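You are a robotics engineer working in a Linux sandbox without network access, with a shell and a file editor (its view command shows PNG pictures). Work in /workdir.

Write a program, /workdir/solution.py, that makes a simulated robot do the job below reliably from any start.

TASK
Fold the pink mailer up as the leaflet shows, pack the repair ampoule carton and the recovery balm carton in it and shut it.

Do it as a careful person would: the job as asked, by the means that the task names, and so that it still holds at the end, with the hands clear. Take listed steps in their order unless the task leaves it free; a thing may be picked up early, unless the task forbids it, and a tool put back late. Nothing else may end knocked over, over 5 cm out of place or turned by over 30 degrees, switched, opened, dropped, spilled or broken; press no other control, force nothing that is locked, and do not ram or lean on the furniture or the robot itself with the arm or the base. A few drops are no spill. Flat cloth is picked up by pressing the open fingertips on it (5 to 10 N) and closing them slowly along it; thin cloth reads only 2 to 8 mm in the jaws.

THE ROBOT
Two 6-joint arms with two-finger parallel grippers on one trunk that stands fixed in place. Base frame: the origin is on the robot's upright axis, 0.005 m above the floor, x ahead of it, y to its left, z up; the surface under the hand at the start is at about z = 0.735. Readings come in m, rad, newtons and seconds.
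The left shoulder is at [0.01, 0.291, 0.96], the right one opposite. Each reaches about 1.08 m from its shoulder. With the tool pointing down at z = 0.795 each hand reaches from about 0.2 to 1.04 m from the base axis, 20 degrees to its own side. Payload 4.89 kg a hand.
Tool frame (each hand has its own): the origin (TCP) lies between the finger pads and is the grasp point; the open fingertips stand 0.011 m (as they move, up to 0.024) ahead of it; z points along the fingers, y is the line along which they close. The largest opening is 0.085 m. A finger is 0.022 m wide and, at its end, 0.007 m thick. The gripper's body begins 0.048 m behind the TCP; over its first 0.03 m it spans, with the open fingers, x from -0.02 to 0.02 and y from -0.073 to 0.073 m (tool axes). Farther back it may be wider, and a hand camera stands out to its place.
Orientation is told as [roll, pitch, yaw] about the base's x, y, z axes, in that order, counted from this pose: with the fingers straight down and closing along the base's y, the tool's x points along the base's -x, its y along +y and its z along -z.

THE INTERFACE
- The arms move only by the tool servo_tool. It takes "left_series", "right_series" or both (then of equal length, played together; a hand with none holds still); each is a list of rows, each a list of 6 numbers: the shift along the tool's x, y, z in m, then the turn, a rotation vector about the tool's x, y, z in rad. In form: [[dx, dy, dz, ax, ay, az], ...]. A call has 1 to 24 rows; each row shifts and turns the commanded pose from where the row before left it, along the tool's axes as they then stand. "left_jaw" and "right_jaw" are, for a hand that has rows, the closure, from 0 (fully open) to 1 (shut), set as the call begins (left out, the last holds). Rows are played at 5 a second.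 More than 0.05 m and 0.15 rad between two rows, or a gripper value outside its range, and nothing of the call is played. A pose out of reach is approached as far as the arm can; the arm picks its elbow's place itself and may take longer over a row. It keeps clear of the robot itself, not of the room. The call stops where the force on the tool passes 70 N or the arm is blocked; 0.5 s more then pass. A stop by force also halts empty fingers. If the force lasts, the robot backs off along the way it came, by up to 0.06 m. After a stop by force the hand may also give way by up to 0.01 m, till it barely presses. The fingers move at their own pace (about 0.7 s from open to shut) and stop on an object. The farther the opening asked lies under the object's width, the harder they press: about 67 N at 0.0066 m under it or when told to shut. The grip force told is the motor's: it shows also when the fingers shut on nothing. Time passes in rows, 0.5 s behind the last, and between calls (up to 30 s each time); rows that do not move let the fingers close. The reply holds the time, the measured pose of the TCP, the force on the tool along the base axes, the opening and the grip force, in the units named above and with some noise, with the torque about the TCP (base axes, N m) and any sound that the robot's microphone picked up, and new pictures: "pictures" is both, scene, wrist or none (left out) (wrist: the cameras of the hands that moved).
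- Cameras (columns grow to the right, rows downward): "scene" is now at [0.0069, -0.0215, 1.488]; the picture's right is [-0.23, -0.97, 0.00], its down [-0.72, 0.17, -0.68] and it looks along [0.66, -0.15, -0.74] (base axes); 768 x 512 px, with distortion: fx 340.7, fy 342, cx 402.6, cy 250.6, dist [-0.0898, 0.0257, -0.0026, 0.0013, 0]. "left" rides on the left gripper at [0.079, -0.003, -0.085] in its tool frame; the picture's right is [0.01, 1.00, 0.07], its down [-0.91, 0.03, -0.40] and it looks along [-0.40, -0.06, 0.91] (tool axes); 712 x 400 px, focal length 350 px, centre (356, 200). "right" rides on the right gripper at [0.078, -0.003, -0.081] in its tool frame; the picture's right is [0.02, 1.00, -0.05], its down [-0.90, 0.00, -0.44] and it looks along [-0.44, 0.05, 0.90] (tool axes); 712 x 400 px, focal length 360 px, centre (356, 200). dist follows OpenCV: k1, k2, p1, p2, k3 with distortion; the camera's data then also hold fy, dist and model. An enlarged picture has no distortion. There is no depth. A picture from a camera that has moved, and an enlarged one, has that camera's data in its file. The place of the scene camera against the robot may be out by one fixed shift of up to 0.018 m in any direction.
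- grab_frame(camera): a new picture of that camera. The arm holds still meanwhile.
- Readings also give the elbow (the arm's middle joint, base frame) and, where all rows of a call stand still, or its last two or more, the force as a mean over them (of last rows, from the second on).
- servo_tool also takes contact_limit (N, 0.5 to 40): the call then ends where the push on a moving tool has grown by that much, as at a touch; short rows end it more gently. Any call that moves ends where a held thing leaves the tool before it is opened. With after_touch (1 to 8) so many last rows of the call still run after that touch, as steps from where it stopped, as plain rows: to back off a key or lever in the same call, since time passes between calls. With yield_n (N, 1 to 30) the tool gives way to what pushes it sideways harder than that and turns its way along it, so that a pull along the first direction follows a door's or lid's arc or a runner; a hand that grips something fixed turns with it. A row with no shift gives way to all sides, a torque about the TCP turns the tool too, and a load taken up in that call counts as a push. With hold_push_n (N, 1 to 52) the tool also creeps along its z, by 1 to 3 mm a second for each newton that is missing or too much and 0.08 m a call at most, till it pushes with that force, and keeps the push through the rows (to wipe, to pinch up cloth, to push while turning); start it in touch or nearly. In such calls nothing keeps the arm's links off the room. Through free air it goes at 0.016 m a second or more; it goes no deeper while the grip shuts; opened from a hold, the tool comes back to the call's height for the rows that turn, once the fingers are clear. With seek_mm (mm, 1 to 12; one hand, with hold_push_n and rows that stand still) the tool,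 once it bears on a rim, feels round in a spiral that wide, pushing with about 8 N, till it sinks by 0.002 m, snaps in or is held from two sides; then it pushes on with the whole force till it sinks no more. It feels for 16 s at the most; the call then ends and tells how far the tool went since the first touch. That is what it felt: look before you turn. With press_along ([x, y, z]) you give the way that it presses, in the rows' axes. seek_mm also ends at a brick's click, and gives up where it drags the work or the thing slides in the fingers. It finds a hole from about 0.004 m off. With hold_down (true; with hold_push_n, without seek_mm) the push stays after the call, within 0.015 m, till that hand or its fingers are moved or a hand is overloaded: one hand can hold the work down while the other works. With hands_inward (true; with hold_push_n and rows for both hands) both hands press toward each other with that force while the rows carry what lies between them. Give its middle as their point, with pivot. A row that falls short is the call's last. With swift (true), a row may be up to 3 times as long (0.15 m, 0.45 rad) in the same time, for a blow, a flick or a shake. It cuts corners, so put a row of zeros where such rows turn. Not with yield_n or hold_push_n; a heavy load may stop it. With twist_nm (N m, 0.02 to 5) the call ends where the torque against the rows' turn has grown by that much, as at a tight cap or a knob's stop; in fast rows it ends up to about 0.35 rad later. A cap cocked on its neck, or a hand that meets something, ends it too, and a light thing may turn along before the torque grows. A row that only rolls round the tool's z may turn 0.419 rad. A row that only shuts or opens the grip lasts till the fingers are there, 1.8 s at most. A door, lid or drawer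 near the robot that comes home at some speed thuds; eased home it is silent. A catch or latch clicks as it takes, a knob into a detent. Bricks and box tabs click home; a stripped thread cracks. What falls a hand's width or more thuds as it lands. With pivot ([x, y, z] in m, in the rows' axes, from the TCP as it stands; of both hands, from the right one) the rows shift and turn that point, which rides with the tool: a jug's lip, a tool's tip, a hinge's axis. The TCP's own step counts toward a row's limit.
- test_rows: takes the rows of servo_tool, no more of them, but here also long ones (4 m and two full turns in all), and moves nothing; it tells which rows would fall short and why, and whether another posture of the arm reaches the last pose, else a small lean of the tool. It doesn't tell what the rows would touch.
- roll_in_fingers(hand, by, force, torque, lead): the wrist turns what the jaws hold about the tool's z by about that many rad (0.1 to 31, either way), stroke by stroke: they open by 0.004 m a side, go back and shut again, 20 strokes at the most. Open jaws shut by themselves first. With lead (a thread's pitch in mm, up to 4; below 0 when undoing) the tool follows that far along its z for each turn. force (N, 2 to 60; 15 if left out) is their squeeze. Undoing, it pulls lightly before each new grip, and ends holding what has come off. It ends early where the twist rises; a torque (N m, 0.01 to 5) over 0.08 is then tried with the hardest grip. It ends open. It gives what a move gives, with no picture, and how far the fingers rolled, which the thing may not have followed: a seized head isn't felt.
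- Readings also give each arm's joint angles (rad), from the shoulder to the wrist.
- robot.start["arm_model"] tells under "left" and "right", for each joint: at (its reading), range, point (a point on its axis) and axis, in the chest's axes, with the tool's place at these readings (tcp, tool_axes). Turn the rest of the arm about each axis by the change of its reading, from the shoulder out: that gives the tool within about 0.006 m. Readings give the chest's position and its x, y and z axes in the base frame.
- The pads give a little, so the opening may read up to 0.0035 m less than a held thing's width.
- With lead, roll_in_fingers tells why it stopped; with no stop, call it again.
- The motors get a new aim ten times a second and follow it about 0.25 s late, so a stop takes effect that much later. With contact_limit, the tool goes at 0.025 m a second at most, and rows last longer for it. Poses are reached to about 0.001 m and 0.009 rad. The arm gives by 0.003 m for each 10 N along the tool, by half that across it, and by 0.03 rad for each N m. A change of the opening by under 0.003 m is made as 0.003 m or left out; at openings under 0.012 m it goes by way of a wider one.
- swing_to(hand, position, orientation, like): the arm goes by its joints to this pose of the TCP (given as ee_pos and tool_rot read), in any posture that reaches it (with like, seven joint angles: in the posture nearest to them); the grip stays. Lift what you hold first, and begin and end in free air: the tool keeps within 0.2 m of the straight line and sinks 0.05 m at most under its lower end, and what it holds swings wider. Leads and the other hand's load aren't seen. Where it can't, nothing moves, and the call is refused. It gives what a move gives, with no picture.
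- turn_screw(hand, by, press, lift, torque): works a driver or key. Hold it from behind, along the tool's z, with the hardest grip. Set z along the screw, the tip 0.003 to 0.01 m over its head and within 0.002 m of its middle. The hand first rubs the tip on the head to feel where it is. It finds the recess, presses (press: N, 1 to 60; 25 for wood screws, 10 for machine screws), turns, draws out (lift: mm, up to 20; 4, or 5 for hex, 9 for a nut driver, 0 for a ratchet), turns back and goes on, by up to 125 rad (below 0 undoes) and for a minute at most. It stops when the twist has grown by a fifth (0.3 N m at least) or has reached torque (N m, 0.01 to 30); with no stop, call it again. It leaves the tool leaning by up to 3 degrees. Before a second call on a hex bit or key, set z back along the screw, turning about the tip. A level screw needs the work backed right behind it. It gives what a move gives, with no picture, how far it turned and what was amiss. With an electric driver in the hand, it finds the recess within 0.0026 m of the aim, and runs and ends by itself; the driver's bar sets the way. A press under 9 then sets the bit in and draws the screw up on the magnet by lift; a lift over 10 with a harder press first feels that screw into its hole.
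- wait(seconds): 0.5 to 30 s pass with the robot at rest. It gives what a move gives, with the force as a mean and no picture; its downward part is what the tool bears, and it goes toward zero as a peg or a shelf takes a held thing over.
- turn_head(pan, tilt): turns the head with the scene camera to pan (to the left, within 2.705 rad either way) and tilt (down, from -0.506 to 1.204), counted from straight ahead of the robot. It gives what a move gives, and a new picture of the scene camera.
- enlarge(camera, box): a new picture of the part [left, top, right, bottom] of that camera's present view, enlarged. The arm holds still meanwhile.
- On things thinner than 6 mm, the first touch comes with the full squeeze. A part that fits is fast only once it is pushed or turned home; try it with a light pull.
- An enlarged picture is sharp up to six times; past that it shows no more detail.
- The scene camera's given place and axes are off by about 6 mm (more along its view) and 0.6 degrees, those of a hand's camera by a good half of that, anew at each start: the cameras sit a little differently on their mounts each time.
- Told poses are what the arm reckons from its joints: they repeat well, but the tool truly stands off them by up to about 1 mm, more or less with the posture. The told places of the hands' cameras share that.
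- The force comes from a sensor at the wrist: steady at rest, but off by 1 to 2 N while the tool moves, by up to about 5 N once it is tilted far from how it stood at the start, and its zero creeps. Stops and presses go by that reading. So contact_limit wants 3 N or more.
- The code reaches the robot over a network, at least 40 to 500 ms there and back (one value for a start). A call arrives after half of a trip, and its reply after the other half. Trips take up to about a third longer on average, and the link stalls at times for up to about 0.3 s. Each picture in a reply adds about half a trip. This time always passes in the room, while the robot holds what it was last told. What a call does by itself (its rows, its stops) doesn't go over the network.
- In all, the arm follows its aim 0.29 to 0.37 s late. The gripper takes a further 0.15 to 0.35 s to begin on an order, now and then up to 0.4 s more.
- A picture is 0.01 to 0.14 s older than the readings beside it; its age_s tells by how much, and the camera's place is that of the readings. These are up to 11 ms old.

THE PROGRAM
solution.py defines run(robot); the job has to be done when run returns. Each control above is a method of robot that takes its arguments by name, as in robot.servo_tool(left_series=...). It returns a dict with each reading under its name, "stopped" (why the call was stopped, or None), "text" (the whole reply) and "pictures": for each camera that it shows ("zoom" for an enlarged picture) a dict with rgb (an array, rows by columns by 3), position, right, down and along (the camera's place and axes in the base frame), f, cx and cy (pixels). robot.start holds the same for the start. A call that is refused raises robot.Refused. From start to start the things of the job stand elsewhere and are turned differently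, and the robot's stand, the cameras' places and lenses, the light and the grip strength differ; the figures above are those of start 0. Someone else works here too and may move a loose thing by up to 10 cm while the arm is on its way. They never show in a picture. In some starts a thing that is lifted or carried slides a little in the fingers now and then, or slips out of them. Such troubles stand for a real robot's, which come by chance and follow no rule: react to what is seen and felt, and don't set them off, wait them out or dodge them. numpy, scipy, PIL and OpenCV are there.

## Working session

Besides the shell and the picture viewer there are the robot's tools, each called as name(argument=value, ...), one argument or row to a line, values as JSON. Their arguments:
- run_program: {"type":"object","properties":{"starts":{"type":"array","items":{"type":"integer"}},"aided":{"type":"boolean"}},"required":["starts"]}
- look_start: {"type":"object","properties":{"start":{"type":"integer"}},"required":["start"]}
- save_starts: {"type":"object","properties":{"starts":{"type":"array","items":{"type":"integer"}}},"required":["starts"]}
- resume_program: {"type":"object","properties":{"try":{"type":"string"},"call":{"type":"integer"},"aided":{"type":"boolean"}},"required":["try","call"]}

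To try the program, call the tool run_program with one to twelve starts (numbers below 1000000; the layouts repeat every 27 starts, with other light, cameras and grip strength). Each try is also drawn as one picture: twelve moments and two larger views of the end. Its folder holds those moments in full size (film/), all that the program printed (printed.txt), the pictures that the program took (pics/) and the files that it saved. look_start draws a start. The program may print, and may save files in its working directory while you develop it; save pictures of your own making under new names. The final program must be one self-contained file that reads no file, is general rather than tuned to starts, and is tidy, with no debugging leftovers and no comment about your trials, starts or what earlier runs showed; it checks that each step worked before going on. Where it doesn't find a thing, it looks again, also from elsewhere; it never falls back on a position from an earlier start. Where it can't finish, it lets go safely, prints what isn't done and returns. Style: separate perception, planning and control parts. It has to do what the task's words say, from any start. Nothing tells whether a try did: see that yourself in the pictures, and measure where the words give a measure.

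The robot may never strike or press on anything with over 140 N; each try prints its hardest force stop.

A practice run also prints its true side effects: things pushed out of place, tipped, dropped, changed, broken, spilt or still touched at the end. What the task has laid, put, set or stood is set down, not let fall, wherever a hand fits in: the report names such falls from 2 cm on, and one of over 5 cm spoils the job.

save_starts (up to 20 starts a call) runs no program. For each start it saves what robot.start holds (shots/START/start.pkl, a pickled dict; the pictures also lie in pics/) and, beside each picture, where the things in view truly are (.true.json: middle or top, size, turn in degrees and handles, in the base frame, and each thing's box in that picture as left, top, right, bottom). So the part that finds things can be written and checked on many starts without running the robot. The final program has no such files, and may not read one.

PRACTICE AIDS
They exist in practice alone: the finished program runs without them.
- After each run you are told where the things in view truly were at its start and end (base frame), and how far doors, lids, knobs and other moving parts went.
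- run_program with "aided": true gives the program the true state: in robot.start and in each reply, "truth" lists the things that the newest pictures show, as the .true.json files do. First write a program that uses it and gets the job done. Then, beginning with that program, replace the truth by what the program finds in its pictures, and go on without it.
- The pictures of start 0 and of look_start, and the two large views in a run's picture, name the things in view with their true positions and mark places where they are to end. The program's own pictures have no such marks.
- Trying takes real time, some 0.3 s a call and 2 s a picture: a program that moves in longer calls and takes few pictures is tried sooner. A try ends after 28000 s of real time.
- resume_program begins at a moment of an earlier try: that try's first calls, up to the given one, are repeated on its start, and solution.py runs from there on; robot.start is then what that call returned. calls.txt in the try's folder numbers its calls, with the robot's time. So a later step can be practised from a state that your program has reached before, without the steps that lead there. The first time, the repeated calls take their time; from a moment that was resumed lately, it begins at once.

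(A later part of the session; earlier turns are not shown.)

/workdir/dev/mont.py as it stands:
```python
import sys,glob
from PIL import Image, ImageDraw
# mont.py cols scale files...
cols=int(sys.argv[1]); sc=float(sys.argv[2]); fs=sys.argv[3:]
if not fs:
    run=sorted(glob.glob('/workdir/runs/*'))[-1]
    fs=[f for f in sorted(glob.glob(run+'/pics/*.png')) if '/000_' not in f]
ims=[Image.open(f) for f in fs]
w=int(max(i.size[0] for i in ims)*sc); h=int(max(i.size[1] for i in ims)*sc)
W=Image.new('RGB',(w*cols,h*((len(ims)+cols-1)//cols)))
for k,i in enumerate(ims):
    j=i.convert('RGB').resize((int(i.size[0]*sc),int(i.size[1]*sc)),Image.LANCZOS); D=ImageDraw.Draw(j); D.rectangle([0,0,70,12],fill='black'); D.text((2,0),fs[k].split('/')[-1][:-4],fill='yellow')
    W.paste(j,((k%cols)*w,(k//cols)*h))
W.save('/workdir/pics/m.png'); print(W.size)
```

View /workdir/pics/m.png

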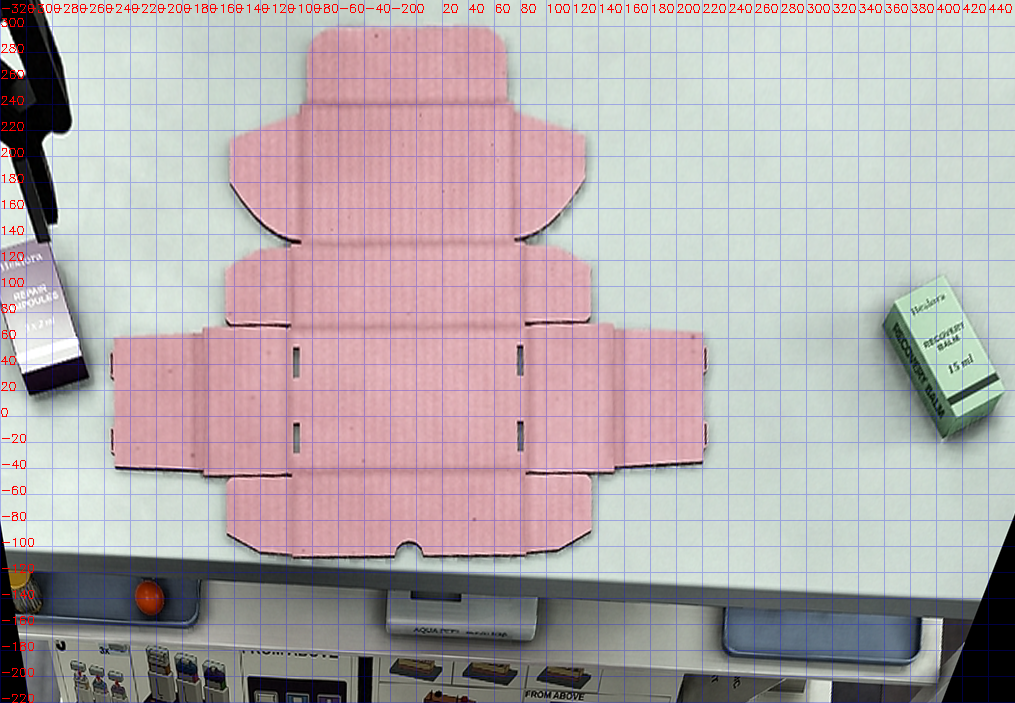

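```bash
mkdir -p /workdir/dev/src && cd /workdir/dev && cat > src/a_geometry.py <<'E'
import cv2
import numpy as np
from scipy import ndimage
from scipy.optimize import least_squares
from scipy.spatial.transform import Rotation

# ============================================================================
# Geometry
# ============================================================================

U, V, Z = np.eye(3)
LEFT, RIGHT = -1, 1
SIDES = (LEFT, RIGHT)
HAND = {LEFT: "left", RIGHT: "right"}


class Failure(Exception):
    """A step that could not be made to work."""


def sin(degrees):
    return np.sin(np.radians(degrees))


def cos(degrees):
    return np.cos(np.radians(degrees))


def heading(vector):
    return np.degrees(np.arctan2(vector[1], vector[0]))


def wrap(degrees, period=360):
    return (degrees + period / 2) % period - period / 2


def shift(x=0.0, y=0.0, z=0.0):
    pose = np.eye(4)
    pose[:3, 3] = x, y, z
    return pose


def turn(axis, degrees, about=(0, 0, 0)):
    pose = np.eye(4)
    pose[:3, :3] = cv2.Rodrigues(np.radians(degrees) * np.asarray(axis, float))[0]
    pose[:3, 3] = about - pose[:3, :3] @ about
    return pose


def apply(pose, points):
    return np.asarray(points, float) @ pose[:3, :3].T + pose[:3, 3]


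def inverse(pose):
    return np.linalg.inv(pose)


def sweep(start, end, step=7.0):
    """Values from just after start up to end, at most step apart."""
    return np.linspace(start, end, int(np.ceil(abs(end - start) / step)) + 1)[1:]


E
cat > src/d_control.py <<'E'
# ============================================================================
# Control
# ============================================================================

TOOL_AT_ZERO = np.diag([-1.0, 1.0, -1.0])
MAX_ROWS = 24


class Arms:
    """Moves both hands through absolute poses and keeps the newest readings."""

    def __init__(self, robot):
        self.robot = robot
        self.reading = robot.start
        self.aim = {side: self.pose(side) for side in SIDES}

    def pose(self, side):
        pose = shift(*1000 * np.array(self.reading[HAND[side] + "_ee_pos"]))
        told = Rotation.from_euler("xyz", self.reading[HAND[side] + "_tool_rot"])
        pose[:3, :3] = told.as_matrix() @ TOOL_AT_ZERO
        return pose

    def force(self, side):
        return np.array(self.reading[HAND[side] + "_force"])

    def opening(self, side):
        return 1000 * self.reading[HAND[side] + "_width"]

    def move(self, paths, jaws=None, step=45.0, swing=8.0, rest=0, **options):
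        """Play one pose or a list of poses per hand; tell whether the end was reached."""
        jaws = jaws or {}
        paths = {**{side: self.aim[side] for side in jaws}, **paths}
        tracks = self._interpolate(paths, step, swing, rest)
        for first in range(0, len(next(iter(tracks.values()))) - 1, MAX_ROWS):
            parts = {side: track[first:first + MAX_ROWS + 1] for side, track in tracks.items()}
            order = {HAND[side] + "_series": self._rows(part) for side, part in parts.items()}
            order.update({HAND[side] + "_jaw": float(1 - gap / OPEN) for side, gap in jaws.items()})
            self.reading = self.robot.servo_tool(**order, **options)
            if self.reading["stopped"] or "out of reach" in self.reading["text"]:
                self.aim.update({side: self.pose(side) for side in parts})
                return False
            self.aim.update({side: part[-1] for side, part in parts.items()})
        return True

    def _interpolate(self, paths, step, swing, rest):
        paths = {side: np.reshape(path, (-1, 4, 4)) for side, path in paths.items()}
        tracks = {side: [self.aim[side]] for side in paths}
        for index in range(max(map(len, paths.values()))):
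            legs, count = {}, 1
            for side, path in paths.items():
                leg = inverse(tracks[side][-1]) @ path[min(index, len(path) - 1)]
                spin = Rotation.from_matrix(leg[:3, :3]).as_rotvec(degrees=True)
                legs[side] = tracks[side][-1], leg[:3, 3], spin
                size = max(np.linalg.norm(leg[:3, 3]) / step, np.linalg.norm(spin) / swing)
                count = max(count, int(np.ceil(size - 1e-6)))
            for side, (start, way, spin) in legs.items():
                tracks[side] += [start @ shift(*way * part) @ turn(spin, part)
                                 for part in np.arange(1, count + 1) / count]
        return {side: track + track[-1:] * rest for side, track in tracks.items()}

    @staticmethod
    def _rows(track):
        legs = [inverse(before) @ after for before, after in zip(track, track[1:])]
        return [np.r_[leg[:3, 3] / 1000, Rotation.from_matrix(leg[:3, :3]).as_rotvec()].round(7).tolist()
                for leg in legs]

    def set_jaws(self, jaws):
        self.move({}, jaws)

    def press_down(self, sides, force):
        """From 4 mm above a surface, press on it with that force and with none along it."""
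        self.move({side: self.aim[side] for side in sides}, rest=2)
        zero = {side: self.force(side) for side in sides}
        self.move({side: shift(z=-6.5) @ self.aim[side] for side in sides}, step=2.5, rest=2)
        for _ in range(6):
            goals = {}
            for side in sides:
                felt = self.force(side) - zero[side]
                if abs(felt[2] - force) > 0.15 * force or np.hypot(*felt[:2]) > 1.5:
                    along = felt[:2] * force / max(felt[2], force / 4)
                    goals[side] = shift(*0.25 * along, 0.5 * (felt[2] - force)) @ self.aim[side]
            if not goals:
                return
            self.move(goals, step=3, rest=2)


E
cat > src/c_tool.py <<'E'
OPEN = 85.0


def finger_reach(opening):
    """How far the fingertips stand ahead of the tool's origin."""
    return np.sqrt(57.49 ** 2 - (opening / 2 - 5.7) ** 2) - 33.1


def tool(out=0.0, front=0.0, spin=90.0):
    """Attitude of the right hand in the mailer's frame.

    It points down, its camera spun from facing the robot (0) to facing the other hand (90),
    and then leans out to its own side and to the front.
    """
    down = np.eye(4)
    down[:3, :3] = np.column_stack([-V, -U, -Z])
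    return turn(U, front) @ turn(V, out) @ turn(Z, -spin) @ down


def put(point, attitude, tip):
    """The pose with that attitude whose own point tip lies at point."""
    return shift(*point) @ attitude @ shift(*-np.asarray(tip, float))


def for_hand(side, pose):
    """A pose written for the right hand, mirrored if the left one is to take it."""
    return np.diag([side, 1, 1, 1]) @ pose @ np.diag([1, side, 1, 1])


TIP = (0, 0, 24)
HEEL = (-11, 0, 24)
TOE = (11, 0, 24)


E
cat > dv.py <<'E'
# ---- dev helpers
np.set_printoptions(suppress=True, linewidth=200, precision=1)
SHORT = lambda n: ''.join(w[0] for w in n.split()[2:]).upper() if n.split()[-1] != 'wing' else n.split()[2][0].upper()+'Wing'
class Spy:
    def __init__(s, robot):
        s.r = robot; s.start = robot.start; s.Refused = robot.Refused; s.truth = {}; s.seen = {}; s.note(robot.start)
    def note(s, r):
        s.seen = {t['name']: t for t in r.get('truth') or []}; s.truth.update(s.seen)
    def __getattr__(s, name):
        def call(**kw):
            r = getattr(s.r, name)(**kw); s.note(r)
            if name in ('servo_tool', 'wait', 'swing_to'):
                odd = [l for l in r['text'].split('\n') if not l.startswith(('time_s','left_','right_','chest','head pan','stopped','stops so')) and 'joints allow' not in l]
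                if r['stopped']: odd.insert(0, 'STOP ' + r['stopped'][:70])
                if odd: print(f'  !{s.r.count}', ' | '.join(odd)[:200])
            return r
        return call
class Dev:
    def __init__(s, robot):
        s.spy = Spy(robot); s.a = Arms(s.spy); s.r = robot; s.z = None; s.frame()
    def true_frame(s):
        d = s.spy.truth; t = d['pink mailer']; c = np.array(t['centre'])*1000
        M = shift(c[0], c[1], s.z or t['foot_top_z'][0]*1000-1.2) @ turn(Z, t['yaw'])
        L = {'front wall': (0,-54), 'back wall': (0,54), 'left outer wall': (-90.7,0), 'right outer wall': (90.7,0)}
        ang = lambda n: abs(s.spy.seen.get('pink mailer '+n, {}).get('now', 9))
        for k, g in (('left', -1), ('right', 1)):
            if ang(k+' outer wall') < 1: L[k+' wall top'] = (g*153.7, 0); L[k+' inner wall'] = (g*160.7, 0)
        A = [(0,0)]; B = [c[:2]]
        for n, p in L.items():
            if 'pink mailer '+n in s.spy.seen: A.append(p); B.append(np.array(d['pink mailer '+n]['pivot'][:2])*1000)
        A = np.array(A)@[1,1j]; B = np.array(B)@[1,1j]
        if len(A) > 3:
            w = ((B-B.mean())*(A-A.mean()).conj()).sum(); w /= abs(w); o = B.mean()-w*A.mean()
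            M = shift(o.real, o.imag, M[2,3]) @ turn(Z, np.degrees(np.angle(w)))
        return M
    def frame(s):
        s.M = s.true_frame(); s.z = s.M[2,3]
    def go(s, paths, jaws=None, **kw):
        return s.a.move({h: s.M@for_hand(h, np.array(p)) for h, p in paths.items()}, jaws, **kw)
    def aim(s, h): return for_hand(h, inverse(s.M)@s.a.aim[h])
    def angles(s):
        seen = s.spy.seen
        A = {SHORT(n): t['now'] for n, t in sorted(seen.items()) if 'now' in t and 'mailer' in n}
        old = getattr(s, 'old', {}); o = ' '.join(f"{n}={v:.0f}" for n, v in A.items() if abs(v-old.get(n, 0)) > .9)
        s.old = {**old, **{n: v for n, v in A.items() if abs(v-old.get(n, 0)) > .9}}
        if 'pink mailer' in seen:
            D = inverse(s.M)@s.true_frame(); t = seen['pink mailer']
            o += f" @{D[0,3]:.0f},{D[1,3]:.0f},{t['centre'][2]*1000-s.z-2.5:.0f} y{heading(D[:,0]):.1f} t{t['tilt']}"
        return o
    def show(s, tag, hands=SIDES, full=False):
        if full: s.old = {}
        print(f'{s.r.count} {tag}:', *[f"{HAND[h][0]}F{','.join(f'{x:.0f}' for x in s.M[:3,:3].T@s.a.force(h))} w{s.a.opening(h):.1f}" for h in hands], s.angles())
    def snap(s, tag='', half=80, at=(0, 30, 50)):
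        pic = s.r.start['pictures']['scene']; q = apply(s.M, at)/1000-pic['position']
        x, y = pic['cx']+pic['f']*(q@pic['right'])/(q@pic['along']), pic['cy']+pic['f']*(q@pic['down'])/(q@pic['along'])
        s.spy.enlarge(camera='scene', box=[int(x-half), int(y-half*2/3), int(x+half), int(y+half*2/3)]); s.old = {}
        print(f'{s.r.count} snap {tag}:', s.angles())
    def cam(s, h): return s.spy.grab_frame(camera=HAND[h])
E
cat > mk.sh <<'E'
#!/bin/bash
# mk.sh "files" [try call]
cd /workdir/dev; { cat src/a_geometry.py src/c_tool.py src/d_control.py dv.py $1; echo "RESUME = ('$2', ${3:-0})"; cat tape.py; } > ../solution.py; python3 -m py_compile ../solution.py
E
cat > f1.py <<'E'
def slide(d):
    goal = d.M@shift(0,-129)@turn(Z,-2.86)@shift(15,66)
    P = lambda z: put((125,0,z), tool(20), HEEL)
    d.go({s: P(120) for s in SIDES}, {s: 0 for s in SIDES})
    d.go({s: P(7) for s in SIDES}, step=25)
    d.a.press_down(SIDES, 8); d.show('pressed')
    D = goal@inverse(d.M); d.M = goal
    d.a.move({s: D@d.a.aim[s] for s in SIDES}, step=10); d.show('slid')
    d.go({s: P(40) for s in SIDES}, step=15); d.frame()
def back_wall(d):
    W, H = RIGHT, LEFT
    S = lambda z: put((30,-104,z), tool(30), HEEL)
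    under = lambda u: put((u,182,23), tool(60), TOE)
    d.go({H: S(30), W: shift(z=30)@under(150)})
    d.go({H: [S(6), S(-7)], W: under(150)}, step=8); d.show('seesaw'); d.snap()
    d.go({W: under(112)}, step=12); d.show('under')
    d.go({H: [S(5), S(40)]}, step=6); d.show('released')
    F = lambda z: put((-10,-12,z), tool(30), HEEL)
    d.go({H: F(40)}); d.go({H: F(7)}, step=8); d.a.press_down([H], 15); d.show('held'); d.snap()
    def arc(a):
        return put(apply(turn(U,a,(0,54,1.5)), (112,182,0))+(0,13*sin(a),-11*max(cos(a),0)), tool(60), TOE)
    for a0,a in ((15,25),(25,40),(40,60),(60,82)):
        d.go({W: [arc(x) for x in sweep(a0,a)]}); d.show(f'arc{a}')
    d.go({H: [F(20), put((150,20,40), tool(35), HEEL), put((145,20,7), tool(35), HEEL)]}, step=20); d.a.press_down([H], 15); d.show('held')
    for k in range(3):
        d.go({W: [arc(x) for x in sweep(82,137)]}); d.show('over')
        if k==0: d.snap()
        d.go({W: [arc(x) for x in sweep(137,62)]}); d.show('back')
    d.go({W: shift(70)@arc(62), H: put((150,20,60), tool(35), HEEL)}); d.snap()
E
cat > r.py <<'E'
def run(robot):
    d = Dev(robot); slide(d); back_wall(d)
E
./mk.sh "f1.py r.py"
```

```text
(no output)
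```

run_program(
  starts=[0],
  aided=true,
)

```text
start 0: the program ran to its end; ended at 67 s after 40 calls; force stops 0; side effects: none; picture: runs/016_start0/film.png
truly, at the start (base frame, m): pink mailer middle [0.665, -0.172, 0.736], turned -99.0 degrees; repair ampoule carton middle [0.768, 0.091, 0.744], turned -83.0 degrees; pink mailer inside top [0.669, -0.173, 0.738], turned -99.0 degrees; recovery balm carton middle [0.621, -0.568, 0.744], turned -71.0 degrees; pink mailer left front ear middle [0.601, -0.049, 0.736], turned to -0.0 degrees (shut 90.0, open 0.0); pink mailer left inner wall middle [0.697, 0.017, 0.736], turned to 0.0 degrees (shut 90.0, open 0.0); pink mailer left wall top middle [0.691, -0.017, 0.736], turned to 0.0 degrees (shut 90.0, open 0.0); pink mailer left outer wall middle [0.685, -0.051, 0.736], turned to -0.0 degrees (shut 90.0, open 0.0); pink mailer right inner wall middle [0.634, -0.361, 0.736], turned to 0.0 degrees (shut 90.0, open 0.0); pink mailer right wall top middle [0.639, -0.328, 0.736], turned to 0.0 degrees (shut 90.0, open 0.0); pink mailer front wall middle [0.581, -0.158, 0.736], turned to 0.0 degrees (shut 90.0, open 0.0); pink mailer right outer wall middle [0.645, -0.293, 0.736], turned to -0.0 degrees (shut 90.0, open 0.0); pink mailer right front ear middle [0.564, -0.268, 0.736], turned to -0.0 degrees (shut 90.0, open 0.0); pink mailer left back ear middle [0.767, -0.076, 0.736], turned to 0.0 degrees (shut 90.0, open 0.0); pink mailer right back ear middle [0.73, -0.296, 0.736], turned to 0.0 degrees (shut 90.0, open 0.0); pink mailer right lid wing middle [0.816, -0.301, 0.736], turned to 0.0 degrees (shut 90.0, open 0.0)
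truly, at the end (base frame, m): pink mailer middle [0.55, -0.129, 0.757], turned -107.0 degrees; repair ampoule carton middle [0.768, 0.091, 0.744], turned -83.0 degrees; pink mailer inside top [0.554, -0.13, 0.757], turned -107.0 degrees; recovery balm carton middle [0.621, -0.568, 0.744], turned -71.0 degrees; pink mailer left back ear middle [0.659, -0.047, 0.736], turned to -0.1 degrees (shut 90.0, open 0.0); pink mailer left outer wall middle [0.587, -0.012, 0.757], turned to 0.8 degrees (shut 90.0, open 0.0); pink mailer left wall top middle [0.597, 0.021, 0.758], turned to 0.0 degrees (shut 90.0, open 0.0); pink mailer left inner wall middle [0.608, 0.053, 0.758], turned to -0.0 degrees (shut 90.0, open 0.0); pink mailer left lid wing middle [0.738, -0.081, 0.736], turned to 0.0 degrees (shut 90.0, open 0.0); pink mailer back wall middle [0.627, -0.154, 0.736], turned to 22.0 degrees (shut 90.0, open 0.0); pink mailer left front ear middle [0.509, 0.0, 0.79], turned to 1.0 degrees (shut 90.0, open 0.0); pink mailer right lid wing middle [0.677, -0.276, 0.744], turned to 17.9 degrees (shut 90.0, open 0.0); pink mailer lid middle [0.707, -0.179, 0.736], turned to 0.4 degrees (shut 90.0, open 0.0); pink mailer front wall middle [0.475, -0.106, 0.79], turned to 0.9 degrees (shut 90.0, open 0.0); pink mailer right back ear middle [0.592, -0.259, 0.736], turned to -0.0 degrees (shut 90.0, open 0.0); pink mailer tuck flap middle [0.784, -0.203, 0.736], turned to -0.1 degrees (shut 90.0, open 0.0)
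truly, parts that move: pink mailer left front ear turns from 90 (shut) to 0 (open) degrees: -0 at the start, -0 to 1.1 on the way, 1 at the end; pink mailer left inner wall turns from 90 (shut) to 0 (open) degrees: 0 at the start, 0 to 0 on the way, -0 at the end; pink mailer left wall top turns from 90 (shut) to 0 (open) degrees: 0 at the start, 0 to 0.1 on the way, 0 at the end; pink mailer left outer wall turns from 90 (shut) to 0 (open) degrees: -0 at the start, -0 to 3.2 on the way, 0.8 at the end; pink mailer right inner wall turns from 90 (shut) to 0 (open) degrees: 0 at the start, 0 to 0 on the way, -0 at the end; pink mailer right wall top turns from 90 (shut) to 0 (open) degrees: 0 at the start, 0 to 0.1 on the way, 0.1 at the end; pink mailer front wall turns from 90 (shut) to 0 (open) degrees: 0 at the start, -3.6 to 1 on the way, 0.9 at the end; pink mailer right outer wall turns from 90 (shut) to 0 (open) degrees: -0 at the start, -0.1 to -0 on the way, 0 at the end
7 pressed: lF1,1,11 w0.0 rF-0,-1,8 w0.0  @-0,0,-0 y0.0 t0
8 slid: lF-2,3,9 w0.0 rF-0,3,6 w0.0  @-1,5,-0 y0.7 t0
11 seesaw: lF1,2,4 w0.0 rF-1,-0,0 w0.0 FW=-4 @0,-2,15 y-0.0 t12
12 snap : FW=-4 @0,-2,15 y-0.0 t12
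13 under: lF2,1,4 w0.0 rF-0,0,0 w0.0  @0,-2,16 y-0.1 t12
14 released: lF1,1,1 w0.0 rF-1,0,-0 w0.0 FW=-1 LFE=1 RWing=1 @-0,-1,10 y-0.1 t7
21 held: lF0,1,19 w0.0 rF-0,1,-1 w0.0 BW=8 FW=1 L=4 RWing=12 @-2,-1,-0 y0.4 t0
22 snap : BW=8 FW=1 LFE=1 L=4 RWing=12 @-2,-1,-0 y0.4 t0
23 arc25: lF1,2,19 w0.0 rF-1,1,-2 w0.0 BW=13 L=6 RWing=21 @-2,-1,-0 y0.4 t0
24 arc40: lF0,2,19 w0.0 rF-0,1,-2 w0.0 BW=23 L=8 RWing=30 @-2,-1,-0 y0.4 t0
25 arc60: lF0,2,19 w0.0 rF-1,1,-2 w0.0 BW=40 RWing=37 @-2,-1,-0 y0.4 t0
26 arc82: lF1,2,19 w0.0 rF-1,2,-1 w0.0 BW=60 RWing=41 @-2,-1,-0 y0.4 t0
31 held: lF1,-0,18 w0.0 rF-1,-0,-0 w0.0 BW=22 LOW=2 L=0 RWing=18 @-39,-63,21 y-6.1 t22
32 over: lF1,-0,18 w0.0 rF-1,0,-0 w0.0  @-39,-64,21 y-5.7 t22
33 snap : BW=22 LFE=1 LOW=3 @-39,-64,21 y-5.7 t22
34 back: lF1,-0,18 w0.0 rF-1,-0,0 w0.0 RWing=18 @-39,-63,21 y-6.1 t22
35 over: lF1,-0,18 w0.0 rF-1,0,0 w0.0  @-39,-64,21 y-5.7 t22
36 back: lF1,-0,18 w0.0 rF-1,0,0 w0.0  @-39,-63,21 y-6.1 t22
37 over: lF1,-0,18 w0.0 rF-1,-0,-0 w0.0  @-39,-64,21 y-5.7 t22
38 back: lF1,-0,18 w0.0 rF-1,-0,-0 w0.0  @-39,-63,21 y-6.1 t22
40 snap : BW=22 LFE=1 RWing=18 @-39,-63,21 y-5.9 t22
```

```bash
cd /workdir/dev && python3 - <<'E'
s=open('f1.py').read()
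s=s[:s.index('def back_wall')]+'''def back_wall(d):
    W, H = RIGHT, LEFT
    low = turn(Z,15)@tool(front=60, spin=0)
    S = lambda z: put((30,-104,z), low, TOE)
    under = lambda u: put((u,182,23), tool(60), TOE)
    d.go({H: S(30), W: shift(z=30)@under(150)})
    d.go({H: [S(6), S(-7)], W: under(150)}, step=8); d.show('seesaw')
    d.go({W: under(112)}, step=12)
    d.go({H: [S(5), S(35)]}, step=6)
    F = lambda z: put((-10,-20,z), low, TOE)
    d.go({H: F(35)}); d.go({H: F(7)}, step=8); d.a.press_down([H], 20); d.show('held')
    def arc(a):
        u = np.interp(a, (30,65), (112,68)); v = np.interp(a, (65,100), (182,165))
        return put(apply(turn(U,a,(0,54,1.5)), (u,v,0))+(0,13*sin(a),-11*cos(a)*(a>90)), tool(60), TOE)
    for a0,a in ((15,40),(40,65),(65,90),(90,115),(115,137)):
        d.go({W: [arc(x) for x in sweep(a0,a)]}); d.show(f'arc{a}')
    d.snap()
    for k in range(3):
        d.go({W: [arc(x) for x in sweep(137,62)]}); d.show('back')
        if k<2: d.go({W: [arc(x) for x in sweep(62,142)]}); d.show('over')
    d.go({W: [shift(70,20)@arc(62), put((200,-20,150), tool(45), TIP)], H: [F(15), F(40)]}); d.frame()
def front_wall(d):
    H = LEFT
    G = lambda a, r=50: turn(U,90-a,(0,-54,1.5))@put((45,-54,1.5+r), tool(35), (0,0,0))
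    d.go({H: [put((60,-190,40), turn(Z,15)@tool(front=60, spin=0), TOE), G(0)@shift(z=-70)]}, {H: 30})
    d.go({H: G(0)}, step=15); d.show('around')
    d.a.set_jaws({H: 0}); d.show('gripped')
    for a0,a in ((0,20),(20,50),(50,90),(90,120),(120,90)):
        d.go({H: [G(x) for x in sweep(a0,a)]}); d.show(f'arc{a}')
        if a==120: d.snap()
    d.snap()
'''
open('f1.py','w').write(s)
E
cat > r.py <<'E'
def run(robot):
    d = Dev(robot); slide(d); back_wall(d); front_wall(d)
E
./mk.sh "f1.py r.py"
```

```text
(no output)
```

run_program(
  starts=[0],
  aided=true,
)

```text
start 0: the program ran to its end; ended at 73 s after 40 calls; force stops 0; side effects: none; picture: runs/017_start0/film.png
truly, at the start (base frame, m): pink mailer middle [0.665, -0.172, 0.736], turned -99.0 degrees; repair ampoule carton middle [0.768, 0.091, 0.744], turned -83.0 degrees; pink mailer inside top [0.669, -0.173, 0.738], turned -99.0 degrees; recovery balm carton middle [0.621, -0.568, 0.744], turned -71.0 degrees; pink mailer left front ear middle [0.601, -0.049, 0.736], turned to -0.0 degrees (shut 90.0, open 0.0); pink mailer left inner wall middle [0.697, 0.017, 0.736], turned to 0.0 degrees (shut 90.0, open 0.0); pink mailer left wall top middle [0.691, -0.017, 0.736], turned to 0.0 degrees (shut 90.0, open 0.0); pink mailer left outer wall middle [0.685, -0.051, 0.736], turned to -0.0 degrees (shut 90.0, open 0.0); pink mailer right inner wall middle [0.634, -0.361, 0.736], turned to 0.0 degrees (shut 90.0, open 0.0); pink mailer right wall top middle [0.639, -0.328, 0.736], turned to 0.0 degrees (shut 90.0, open 0.0); pink mailer front wall middle [0.581, -0.158, 0.736], turned to 0.0 degrees (shut 90.0, open 0.0); pink mailer right outer wall middle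 [0.645, -0.293, 0.736], turned to -0.0 degrees (shut 90.0, open 0.0); pink mailer right front ear middle [0.564, -0.268, 0.736], turned to -0.0 degrees (shut 90.0, open 0.0); pink mailer left back ear middle [0.767, -0.076, 0.736], turned to 0.0 degrees (shut 90.0, open 0.0); pink mailer right back ear middle [0.73, -0.296, 0.736], turned to 0.0 degrees (shut 90.0, open 0.0); pink mailer right lid wing middle [0.816, -0.301, 0.736], turned to 0.0 degrees (shut 90.0, open 0.0)
truly, at the end (base frame, m): pink mailer middle [0.618, -0.177, 0.738], turned -94.0 degrees; repair ampoule carton middle [0.768, 0.091, 0.744], turned -83.0 degrees; pink mailer inside top [0.622, -0.177, 0.739], turned -94.0 degrees; recovery balm carton middle [0.621, -0.568, 0.744], turned -71.0 degrees; pink mailer front wall middle [0.533, -0.171, 0.74], turned to -1.4 degrees (shut 90.0, open 0.0); pink mailer left front ear middle [0.542, -0.06, 0.741], turned to 1.2 degrees (shut 90.0, open 0.0); pink mailer left outer wall middle [0.627, -0.055, 0.738], turned to 0.6 degrees (shut 90.0, open 0.0); pink mailer left wall top middle [0.629, -0.02, 0.739], turned to 0.1 degrees (shut 90.0, open 0.0); pink mailer left inner wall middle [0.632, 0.014, 0.739], turned to 0.0 degrees (shut 90.0, open 0.0); pink mailer back wall middle [0.703, -0.183, 0.737], turned to 2.6 degrees (shut 90.0, open 0.0); pink mailer left back ear middle [0.71, -0.072, 0.737], turned to 0.3 degrees (shut 90.0, open 0.0); pink mailer right front ear middle [0.526, -0.282, 0.74], turned to 0.1 degrees (shut 90.0, open 0.0); pink mailer right inner wall middle [0.604, -0.368, 0.738], turned to -0.0 degrees (shut 90.0, open 0.0); pink mailer right wall top middle [0.606, -0.334, 0.738], turned to 0.1 degrees (shut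 90.0, open 0.0); pink mailer right outer wall middle [0.609, -0.299, 0.738], turned to -0.1 degrees (shut 90.0, open 0.0); pink mailer right back ear middle [0.694, -0.294, 0.737], turned to 0.0 degrees (shut 90.0, open 0.0)
truly, parts that move: pink mailer left front ear turns from 90 (shut) to 0 (open) degrees: -0 at the start, -0 to 1.2 on the way, 1.2 at the end; pink mailer left inner wall turns from 90 (shut) to 0 (open) degrees: 0 at the start, 0 to 0 on the way, 0 at the end; pink mailer left wall top turns from 90 (shut) to 0 (open) degrees: 0 at the start, 0 to 0.1 on the way, 0.1 at the end; pink mailer left outer wall turns from 90 (shut) to 0 (open) degrees: -0 at the start, -0 to 0.6 on the way, 0.6 at the end; pink mailer right inner wall turns from 90 (shut) to 0 (open) degrees: 0 at the start, 0 to 0 on the way, -0 at the end; pink mailer right wall top turns from 90 (shut) to 0 (open) degrees: 0 at the start, 0 to 0.1 on the way, 0.1 at the end; pink mailer front wall turns from 90 (shut) to 0 (open) degrees: 0 at the start, -4.2 to 1.3 on the way, -1.4 at the end; pink mailer right outer wall turns from 90 (shut) to 0 (open) degrees: -0 at the start, -0.4 to -0 on the way, -0.1 at the end
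6 pressed: lF1,1,8 w0.0 rF-1,-1,8 w0.0  @-0,0,-0 y0.0 t0
7 slid: lF-1,3,7 w0.0 rF-0,3,9 w0.0  @-2,5,-0 y0.4 t0
10 seesaw: lF-1,-3,5 w0.0 rF-1,0,0 w0.0 FW=-4 @0,-2,14 y0.0 t11
18 held: lF-2,-3,24 w0.0 rF-0,1,-2 w0.0 BW=9 FW=1 LFE=1 L=4 RWing=12 @-0,-1,-0 y0.2 t0
19 arc40: lF0,-1,24 w0.0 rF0,2,-1 w0.0 BW=20 L=8 RWing=58 @-0,-1,-0 y0.2 t0
20 arc65: lF0,-2,23 w0.0 rF-1,0,-0 w0.0 BW=2 L=-1 RWing=36 @-0,-1,-0 y0.2 t0
21 arc90: lF-0,-2,24 w0.0 rF-1,0,-0 w0.0  @-1,-1,-0 y0.3 t0
22 arc115: lF-1,-2,24 w0.0 rF-1,0,0 w0.0  @-1,-1,-0 y0.3 t0
23 arc137: lF-0,-2,24 w0.0 rF-1,1,0 w0.0  @-1,-1,-0 y0.3 t0
24 snap : BW=2 FW=1 LFE=1 RWing=36 @-1,-1,-0 y0.3 t0
25 back: lF-0,-2,24 w0.0 rF-1,-0,0 w0.0 L=-1 @-0,-1,-0 y0.2 t0
26 over: lF-0,-2,24 w0.0 rF-1,-0,-0 w0.0  @-1,-1,-0 y0.3 t0
27 back: lF-0,-2,24 w0.0 rF-1,-0,-0 w0.0  @-0,-1,-0 y0.2 t0
28 over: lF-0,-2,24 w0.0 rF-1,-0,0 w0.0  @-1,-1,-0 y0.3 t0
29 back: lF-0,-2,24 w0.0 rF-2,-0,0 w0.0  @-0,-1,-0 y0.2 t0
  !31 left hand out of reach, approached as far as the arm can: row 5 (row 5: the arm would meet the robot's body; short by 0.025 m and 0.0 rad)
32 around: lF-1,-5,4 w30.0 rF-1,0,-0 w0.0 FW=-2 @-8,-17,75 y4.5 t57
33 gripped: lF-0,-5,6 w0.0 rF-1,0,0 w0.0 FW=-4 @-5,5,37 y6.7 t26
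34 arc20: lF0,-2,5 w0.0 rF-0,0,0 w0.0  @-5,14,1 y7.6 t1
35 arc50: lF0,-1,3 w0.0 rF-0,0,-0 w0.0 FW=-1 @-5,15,2 y7.7 t2
36 arc90: lF1,1,2 w0.0 rF-0,0,0 w0.0  @-5,15,2 y7.7 t2
37 arc120: lF2,3,0 w0.0 rF-1,0,-0 w0.0  @-5,15,2 y7.7 t2
38 snap : BW=3 FW=-1 LFE=1 @-5,15,2 y7.7 t2
39 arc90: lF1,1,1 w0.0 rF-1,0,-0 w0.0  @-5,15,2 y7.7 t2
40 snap : BW=3 FW=-1 LFE=1 @-5,15,2 y7.7 t2
```

```bash
cd /workdir/dev && python3 - <<'E'
s=open('f1.py').read()
s=s.replace("under = lambda u: put((u,182,23), tool(60), TOE)","under = lambda u: put((u,182,24), tool(64), TOE)")
s=s.replace("d.go({H: [S(6), S(-7)], W: under(150)}, step=8)","d.go({H: [S(6), S(-5), shift(y=3)@S(-13)], W: under(150)}, step=6)")
s=s.replace("d.go({W: under(112)}, step=12)","d.go({W: under(68)}, step=14); d.show('under')")
s=s.replace("d.go({H: [S(5), S(35)]}, step=6)","d.go({H: [S(-5), S(5), S(35)]}, step=6); d.show('released')")
s=s.replace("u = np.interp(a, (30,65), (112,68)); v","u = 68; v").replace("tool(60), TOE)\n    for a0,a in ((15,40)","tool(64), TOE)\n    for a0,a in ((11,25),(25,40)")
s=s.replace("r=50: turn","r=59: turn").replace("tool(35), (0,0,0)","tool(50), (0,0,0)")
s=s.replace("d.go({H: [put((60,-190,40), turn(Z,15)@tool(front=60, spin=0), TOE), G(0)@shift(z=-70)]}, {H: 30})","d.go({H: [shift(z=70)@G(0,100), G(0,100)]}, {H: 30})")
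open('f1.py','w').write(s)
E
./mk.sh "f1.py r.py" 017_start0 7
```

```text
(no output)
```

resume_program(
  try="017_start0",
  call=7,
  aided=true,
)

```text
start 0: the program ran to its end; ended at 75 s after 34 calls; force stops 0; side effects: care box front is still touched; picture: runs/018_start0/film.png
truly, at the start (base frame, m): pink mailer middle [0.665, -0.172, 0.736], turned -99.0 degrees; repair ampoule carton middle [0.768, 0.091, 0.744], turned -83.0 degrees; pink mailer inside top [0.669, -0.173, 0.738], turned -99.0 degrees; recovery balm carton middle [0.621, -0.568, 0.744], turned -71.0 degrees; pink mailer left front ear middle [0.601, -0.049, 0.736], turned to -0.0 degrees (shut 90.0, open 0.0); pink mailer left inner wall middle [0.697, 0.017, 0.736], turned to 0.0 degrees (shut 90.0, open 0.0); pink mailer left wall top middle [0.691, -0.017, 0.736], turned to 0.0 degrees (shut 90.0, open 0.0); pink mailer left outer wall middle [0.685, -0.051, 0.736], turned to -0.0 degrees (shut 90.0, open 0.0); pink mailer right inner wall middle [0.634, -0.361, 0.736], turned to 0.0 degrees (shut 90.0, open 0.0); pink mailer right wall top middle [0.639, -0.328, 0.736], turned to 0.0 degrees (shut 90.0, open 0.0); pink mailer front wall middle [0.581, -0.158, 0.736], turned to 0.0 degrees (shut 90.0, open 0.0); pink mailer right outer wall middle [0.645, -0.293, 0.736], turned to -0.0 degrees (shut 90.0, open 0.0); pink mailer right front ear middle [0.564, -0.268, 0.736], turned to -0.0 degrees (shut 90.0, open 0.0); pink mailer left back ear middle [0.767, -0.076, 0.736], turned to 0.0 degrees (shut 90.0, open 0.0); pink mailer right back ear middle [0.73, -0.296, 0.736], turned to 0.0 degrees (shut 90.0, open 0.0); pink mailer right lid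 wing middle [0.816, -0.301, 0.736], turned to 0.0 degrees (shut 90.0, open 0.0)
truly, at the end (base frame, m): pink mailer middle [0.599, -0.178, 0.736], turned -102.0 degrees; repair ampoule carton middle [0.768, 0.091, 0.744], turned -83.0 degrees; pink mailer inside top [0.603, -0.178, 0.738], turned -102.0 degrees; recovery balm carton middle [0.621, -0.568, 0.744], turned -71.0 degrees; pink mailer front wall middle [0.546, -0.167, 0.767], turned to 89.8 degrees (shut 90.0, open 0.0); pink mailer left front ear middle [0.569, -0.058, 0.766], turned to 1.3 degrees (shut 90.0, open 0.0); pink mailer left outer wall middle [0.624, -0.058, 0.736], turned to 0.0 degrees (shut 90.0, open 0.0); pink mailer back wall middle [0.663, -0.191, 0.766], turned to 68.7 degrees (shut 90.0, open 0.0); pink mailer left wall top middle [0.631, -0.024, 0.736], turned to 0.1 degrees (shut 90.0, open 0.0); pink mailer left back ear middle [0.685, -0.082, 0.764], turned to -0.7 degrees (shut 90.0, open 0.0); pink mailer right front ear middle [0.523, -0.275, 0.766], turned to 0.1 degrees (shut 90.0, open 0.0); pink mailer lid middle [0.692, -0.197, 0.844], turned to 0.3 degrees (shut 90.0, open 0.0); pink mailer right lid wing middle [0.664, -0.295, 0.847], turned to 20.0 degrees (shut 90.0, open 0.0); pink mailer left inner wall middle [0.638, 0.01, 0.737], turned to 0.0 degrees (shut 90.0, open 0.0); pink mailer left lid wing middle [0.714, -0.097, 0.844], turned to 0.0 degrees (shut 90.0, open 0.0); pink mailer right inner wall middle [0.559, -0.365, 0.736], turned to -0.0 degrees (shut 90.0, open 0.0)
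truly, parts that move: pink mailer left front ear turns from 90 (shut) to 0 (open) degrees: -0 at the start, -0 to 1.7 on the way, 1.3 at the end; pink mailer left inner wall turns from 90 (shut) to 0 (open) degrees: 0 at the start, 0 to 0 on the way, 0 at the end; pink mailer left wall top turns from 90 (shut) to 0 (open) degrees: 0 at the start, 0 to 0.1 on the way, 0.1 at the end; pink mailer left outer wall turns from 90 (shut) to 0 (open) degrees: -0 at the start, -0 to 0.4 on the way, 0 at the end; pink mailer right inner wall turns from 90 (shut) to 0 (open) degrees: 0 at the start, 0 to 0 on the way, -0 at the end; pink mailer right wall top turns from 90 (shut) to 0 (open) degrees: 0 at the start, 0 to 0.1 on the way, 0.1 at the end; pink mailer front wall turns from 90 (shut) to 0 (open) degrees: 0 at the start, -3.5 to 120.3 on the way, 89.8 at the end; pink mailer right outer wall turns from 90 (shut) to 0 (open) degrees: -0 at the start, -0.2 to 0.3 on the way, 0 at the end
7 slid: lF-1,3,7 w0.0 rF-0,3,9 w0.0  @-2,5,-0 y0.4 t0
10 seesaw: lF-1,-4,5 w0.0 rF-1,0,-0 w0.0 FW=-4 @-0,-6,27 y-0.1 t23
11 under: lF-1,-4,5 w0.0 rF-1,0,-0 w0.0  @-0,-6,27 y-0.1 t23
12 released: lF-1,-4,3 w0.0 rF-1,-0,-0 w0.0 FW=-1 LFE=2 RWing=1 @-0,-4,19 y-0.3 t14
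18 held: lF-1,-3,30 w0.0 rF-0,0,-2 w0.0 BW=12 FW=1 L=4 RWing=32 @-1,-3,-0 y0.8 t0
19 arc25: lF-1,-3,30 w0.0 rF2,0,-3 w0.0 BW=23 L=6 RWing=40 @-1,-3,-0 y1.0 t0
20 arc40: lF-1,-3,30 w0.0 rF0,2,-2 w0.0 BW=37 RWing=42 @-1,-3,-0 y1.0 t0
21 arc65: lF-1,-3,30 w0.0 rF0,1,-2 w0.0 BW=61 RWing=41 @-1,-3,-0 y1.0 t0
22 arc90: lF-2,-2,30 w0.0 rF0,2,1 w0.0 BW=85 L=8 RWing=33 @-1,-3,-0 y1.0 t0
23 arc115: lF-1,-3,30 w0.0 rF-1,2,-1 w0.0 BW=112 L=6 RWing=22 @-1,-3,-0 y1.0 t0
24 arc137: lF-1,-3,30 w0.0 rF-0,4,2 w0.0 BW=136 RBE=-2 RWing=20 @-1,-3,-0 y1.2 t0
25 snap : BW=136 FW=1 LFE=1 L=6 RBE=-2 RWing=20 @-1,-3,-0 y1.2 t0
26 back: lF-1,-3,30 w0.0 rF-1,0,0 w0.0 BW=70 LBE=-1 L=2 RBE=-1 @-1,-3,-0 y1.0 t0
27 over: lF-2,-5,29 w0.0 rF0,10,7 w0.0 BW=140 L=0 RBE=-10 @-2,-4,-0 y0.4 t0
28 back: lF-2,-5,31 w0.0 rF-1,-0,-0 w0.0 BW=70 L=1 RBE=-1 @-2,-4,-0 y0.3 t0
29 over: lF-2,-6,29 w0.0 rF-1,10,8 w0.0 BW=141 L=-0 RBE=-10 @-1,-4,-0 y0.3 t0
30 back: lF-2,-6,31 w0.0 rF-1,0,0 w0.0 BW=73 L=1 RBE=-1 @-1,-4,-0 y0.2 t0
33 around: lF0,-2,3 w30.0 rF-1,-0,-0 w0.0  @-0,0,-0 y0.0 t0
34 gripped: lF0,-2,7 w3.3 rF-1,-0,-0 w0.0 BW=72 FW=-1 @0,0,-0 y-0.0 t0
35 arc20: lF1,-1,6 w3.3 rF-1,-0,-0 w0.0 FW=18 @0,0,-0 y-0.1 t0
36 arc50: lF1,-1,6 w3.3 rF-1,-0,-0 w0.0 BW=70 FW=48 @0,1,-0 y-0.2 t0
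37 arc90: lF2,1,8 w3.3 rF-1,-0,-0 w0.0 FW=89 @1,-0,-0 y-0.2 t0
38 arc120: lF2,2,6 w2.7 rF-1,-0,-0 w0.0 BW=69 FW=120 @1,-2,-0 y-0.3 t0
39 snap : BW=69 FW=120 LFE=1 RWing=20 @1,-2,-0 y-0.3 t0
40 arc90: lF1,0,13 w3.3 rF-0,-0,-0 w0.0 FW=90 @1,-1,-0 y0.2 t0
41 snap : BW=69 FW=90 LFE=1 RWing=20 @1,-1,-0 y0.1 t0
```

```bash
cd /workdir && python3 dev/mont.py 3 0.6
```

```text
(1380, 307)
```

View /workdir/pics/m.png

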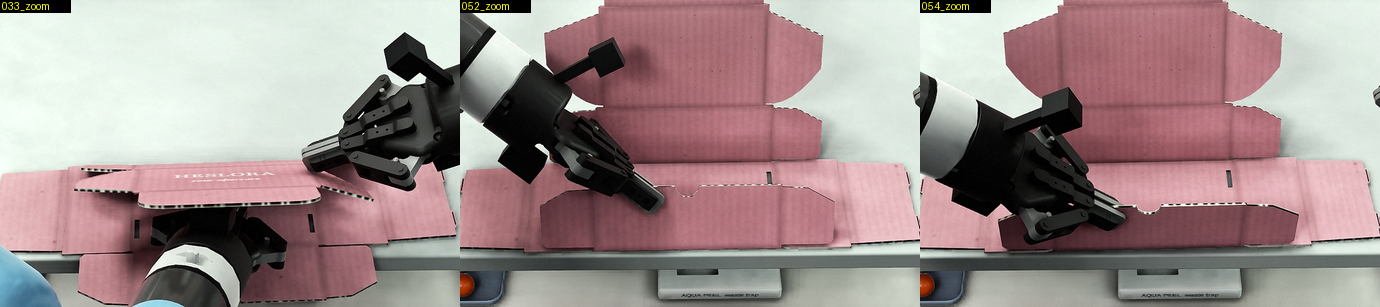

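```bash
cd /workdir/dev && cat > f2.py <<'E'
def ears(d, W):
    for end, wall in ((-1, 90), (1, 78)):
        def P(a, r=38, dz=0):
            local = np.array([87.5 + r*cos(a) + 1.5*sin(a), end*(54 - r*sin(a) + 11*cos(a)), 24])
            p = apply(turn(U, -end*(90-wall), (0, end*54, 1.5)), local)
            return put((p[0], p[1], max(p[2], 24)+dz), tool(45), TOE)
        d.go({W: [P(-35, 75, 40), P(-35)]})
        d.go({W: [P(x) for x in sweep(-35, 45, 12)]}); d.show('ear45', [W])
        d.go({W: [P(x) for x in sweep(45, 130, 12)]}); d.show('ear130', [W])
        d.go({W: [P(100), P(75), shift(60)@P(75)]}, step=20); d.show('back', [W])
def outer_wall(d, W, pivot=222, tilt=6):
    H = -W; hold = d.aim(H)
    lip = (0, -42.5, 11); R = tool(45, spin=0)
    d.go({W: put((250, 0, 40), R, lip)}, {W: 85})
    d.go({H: [turn(V, a, (pivot,0,0))@hold for a in sweep(0, tilt, 1.5)], W: put((235,0,10), R, lip)}); d.show('tilted')
    d.go({W: put((203,0,10), R, lip)}, step=12)
    d.go({H: [turn(V, a, (pivot,0,0))@hold for a in sweep(tilt, 0, 1.5)]}); d.show('lowered')
    arc = lambda a: put((90.7+112*cos(a)+1.5*sin(a), 0, 1.5+112*sin(a)), R, lip)
    for a0, a in ((5,30),(30,60),(60,80),(80,95),(95,30)):
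        d.go({W: [arc(x) for x in sweep(a0, a)]}); d.show(f'arc{a}')
        if a == 95: d.snap()
    d.go({W: shift(110)@arc(30)})
def inner_wall(d, W):
    w = 38; R = tool(0, spin=0); ball = (0, w/2+5, finger_reach(w)-5)
    up = lambda a: put((99+131*cos(a), 0, 131*sin(a)-24), R, ball)
    d.go({W: shift(30)@up(30)}, {W: w})
    for a0, a in ((29,60),(60,90)):
        d.go({W: [up(x) for x in sweep(a0, a)]}); d.show(f'up{a}')
    over = lambda f: put((90.7-7*sin(f/2)-34*sin(f)+8.5*cos(f), 0, 64.5+7*cos(f/2)+34*cos(f)+8.5*sin(f)), R, ball)
    for a0, a in ((0,40),(40,80),(80,110)):
        d.go({W: [over(x) for x in sweep(a0, a, 10)]}); d.show(f'over{a}')
    pinch = lambda w: put((92.7-w/2, 0, 52), R, (0,0,0))
    d.go({W: pinch(w)}, step=6); d.show('down'); d.snap()
    for w in (30, 22, 16, 12):
        d.go({W: pinch(w)}, {W: w}, step=1.5); d.show(f'pinch{w}')
    d.snap()
E
cat > r.py <<'E'
def run(robot):
    d = Dev(robot); slide(d); back_wall(d); front_wall(d)
    d.go({LEFT: shift(0,30,1)@d.aim(LEFT)}, step=10); d.frame(); d.show('pushed')
    ears(d, RIGHT); d.snap(); outer_wall(d, RIGHT); inner_wall(d, RIGHT)
E
./mk.sh "f1.py f2.py r.py" 018_start0 41
```

```text
(no output)
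```

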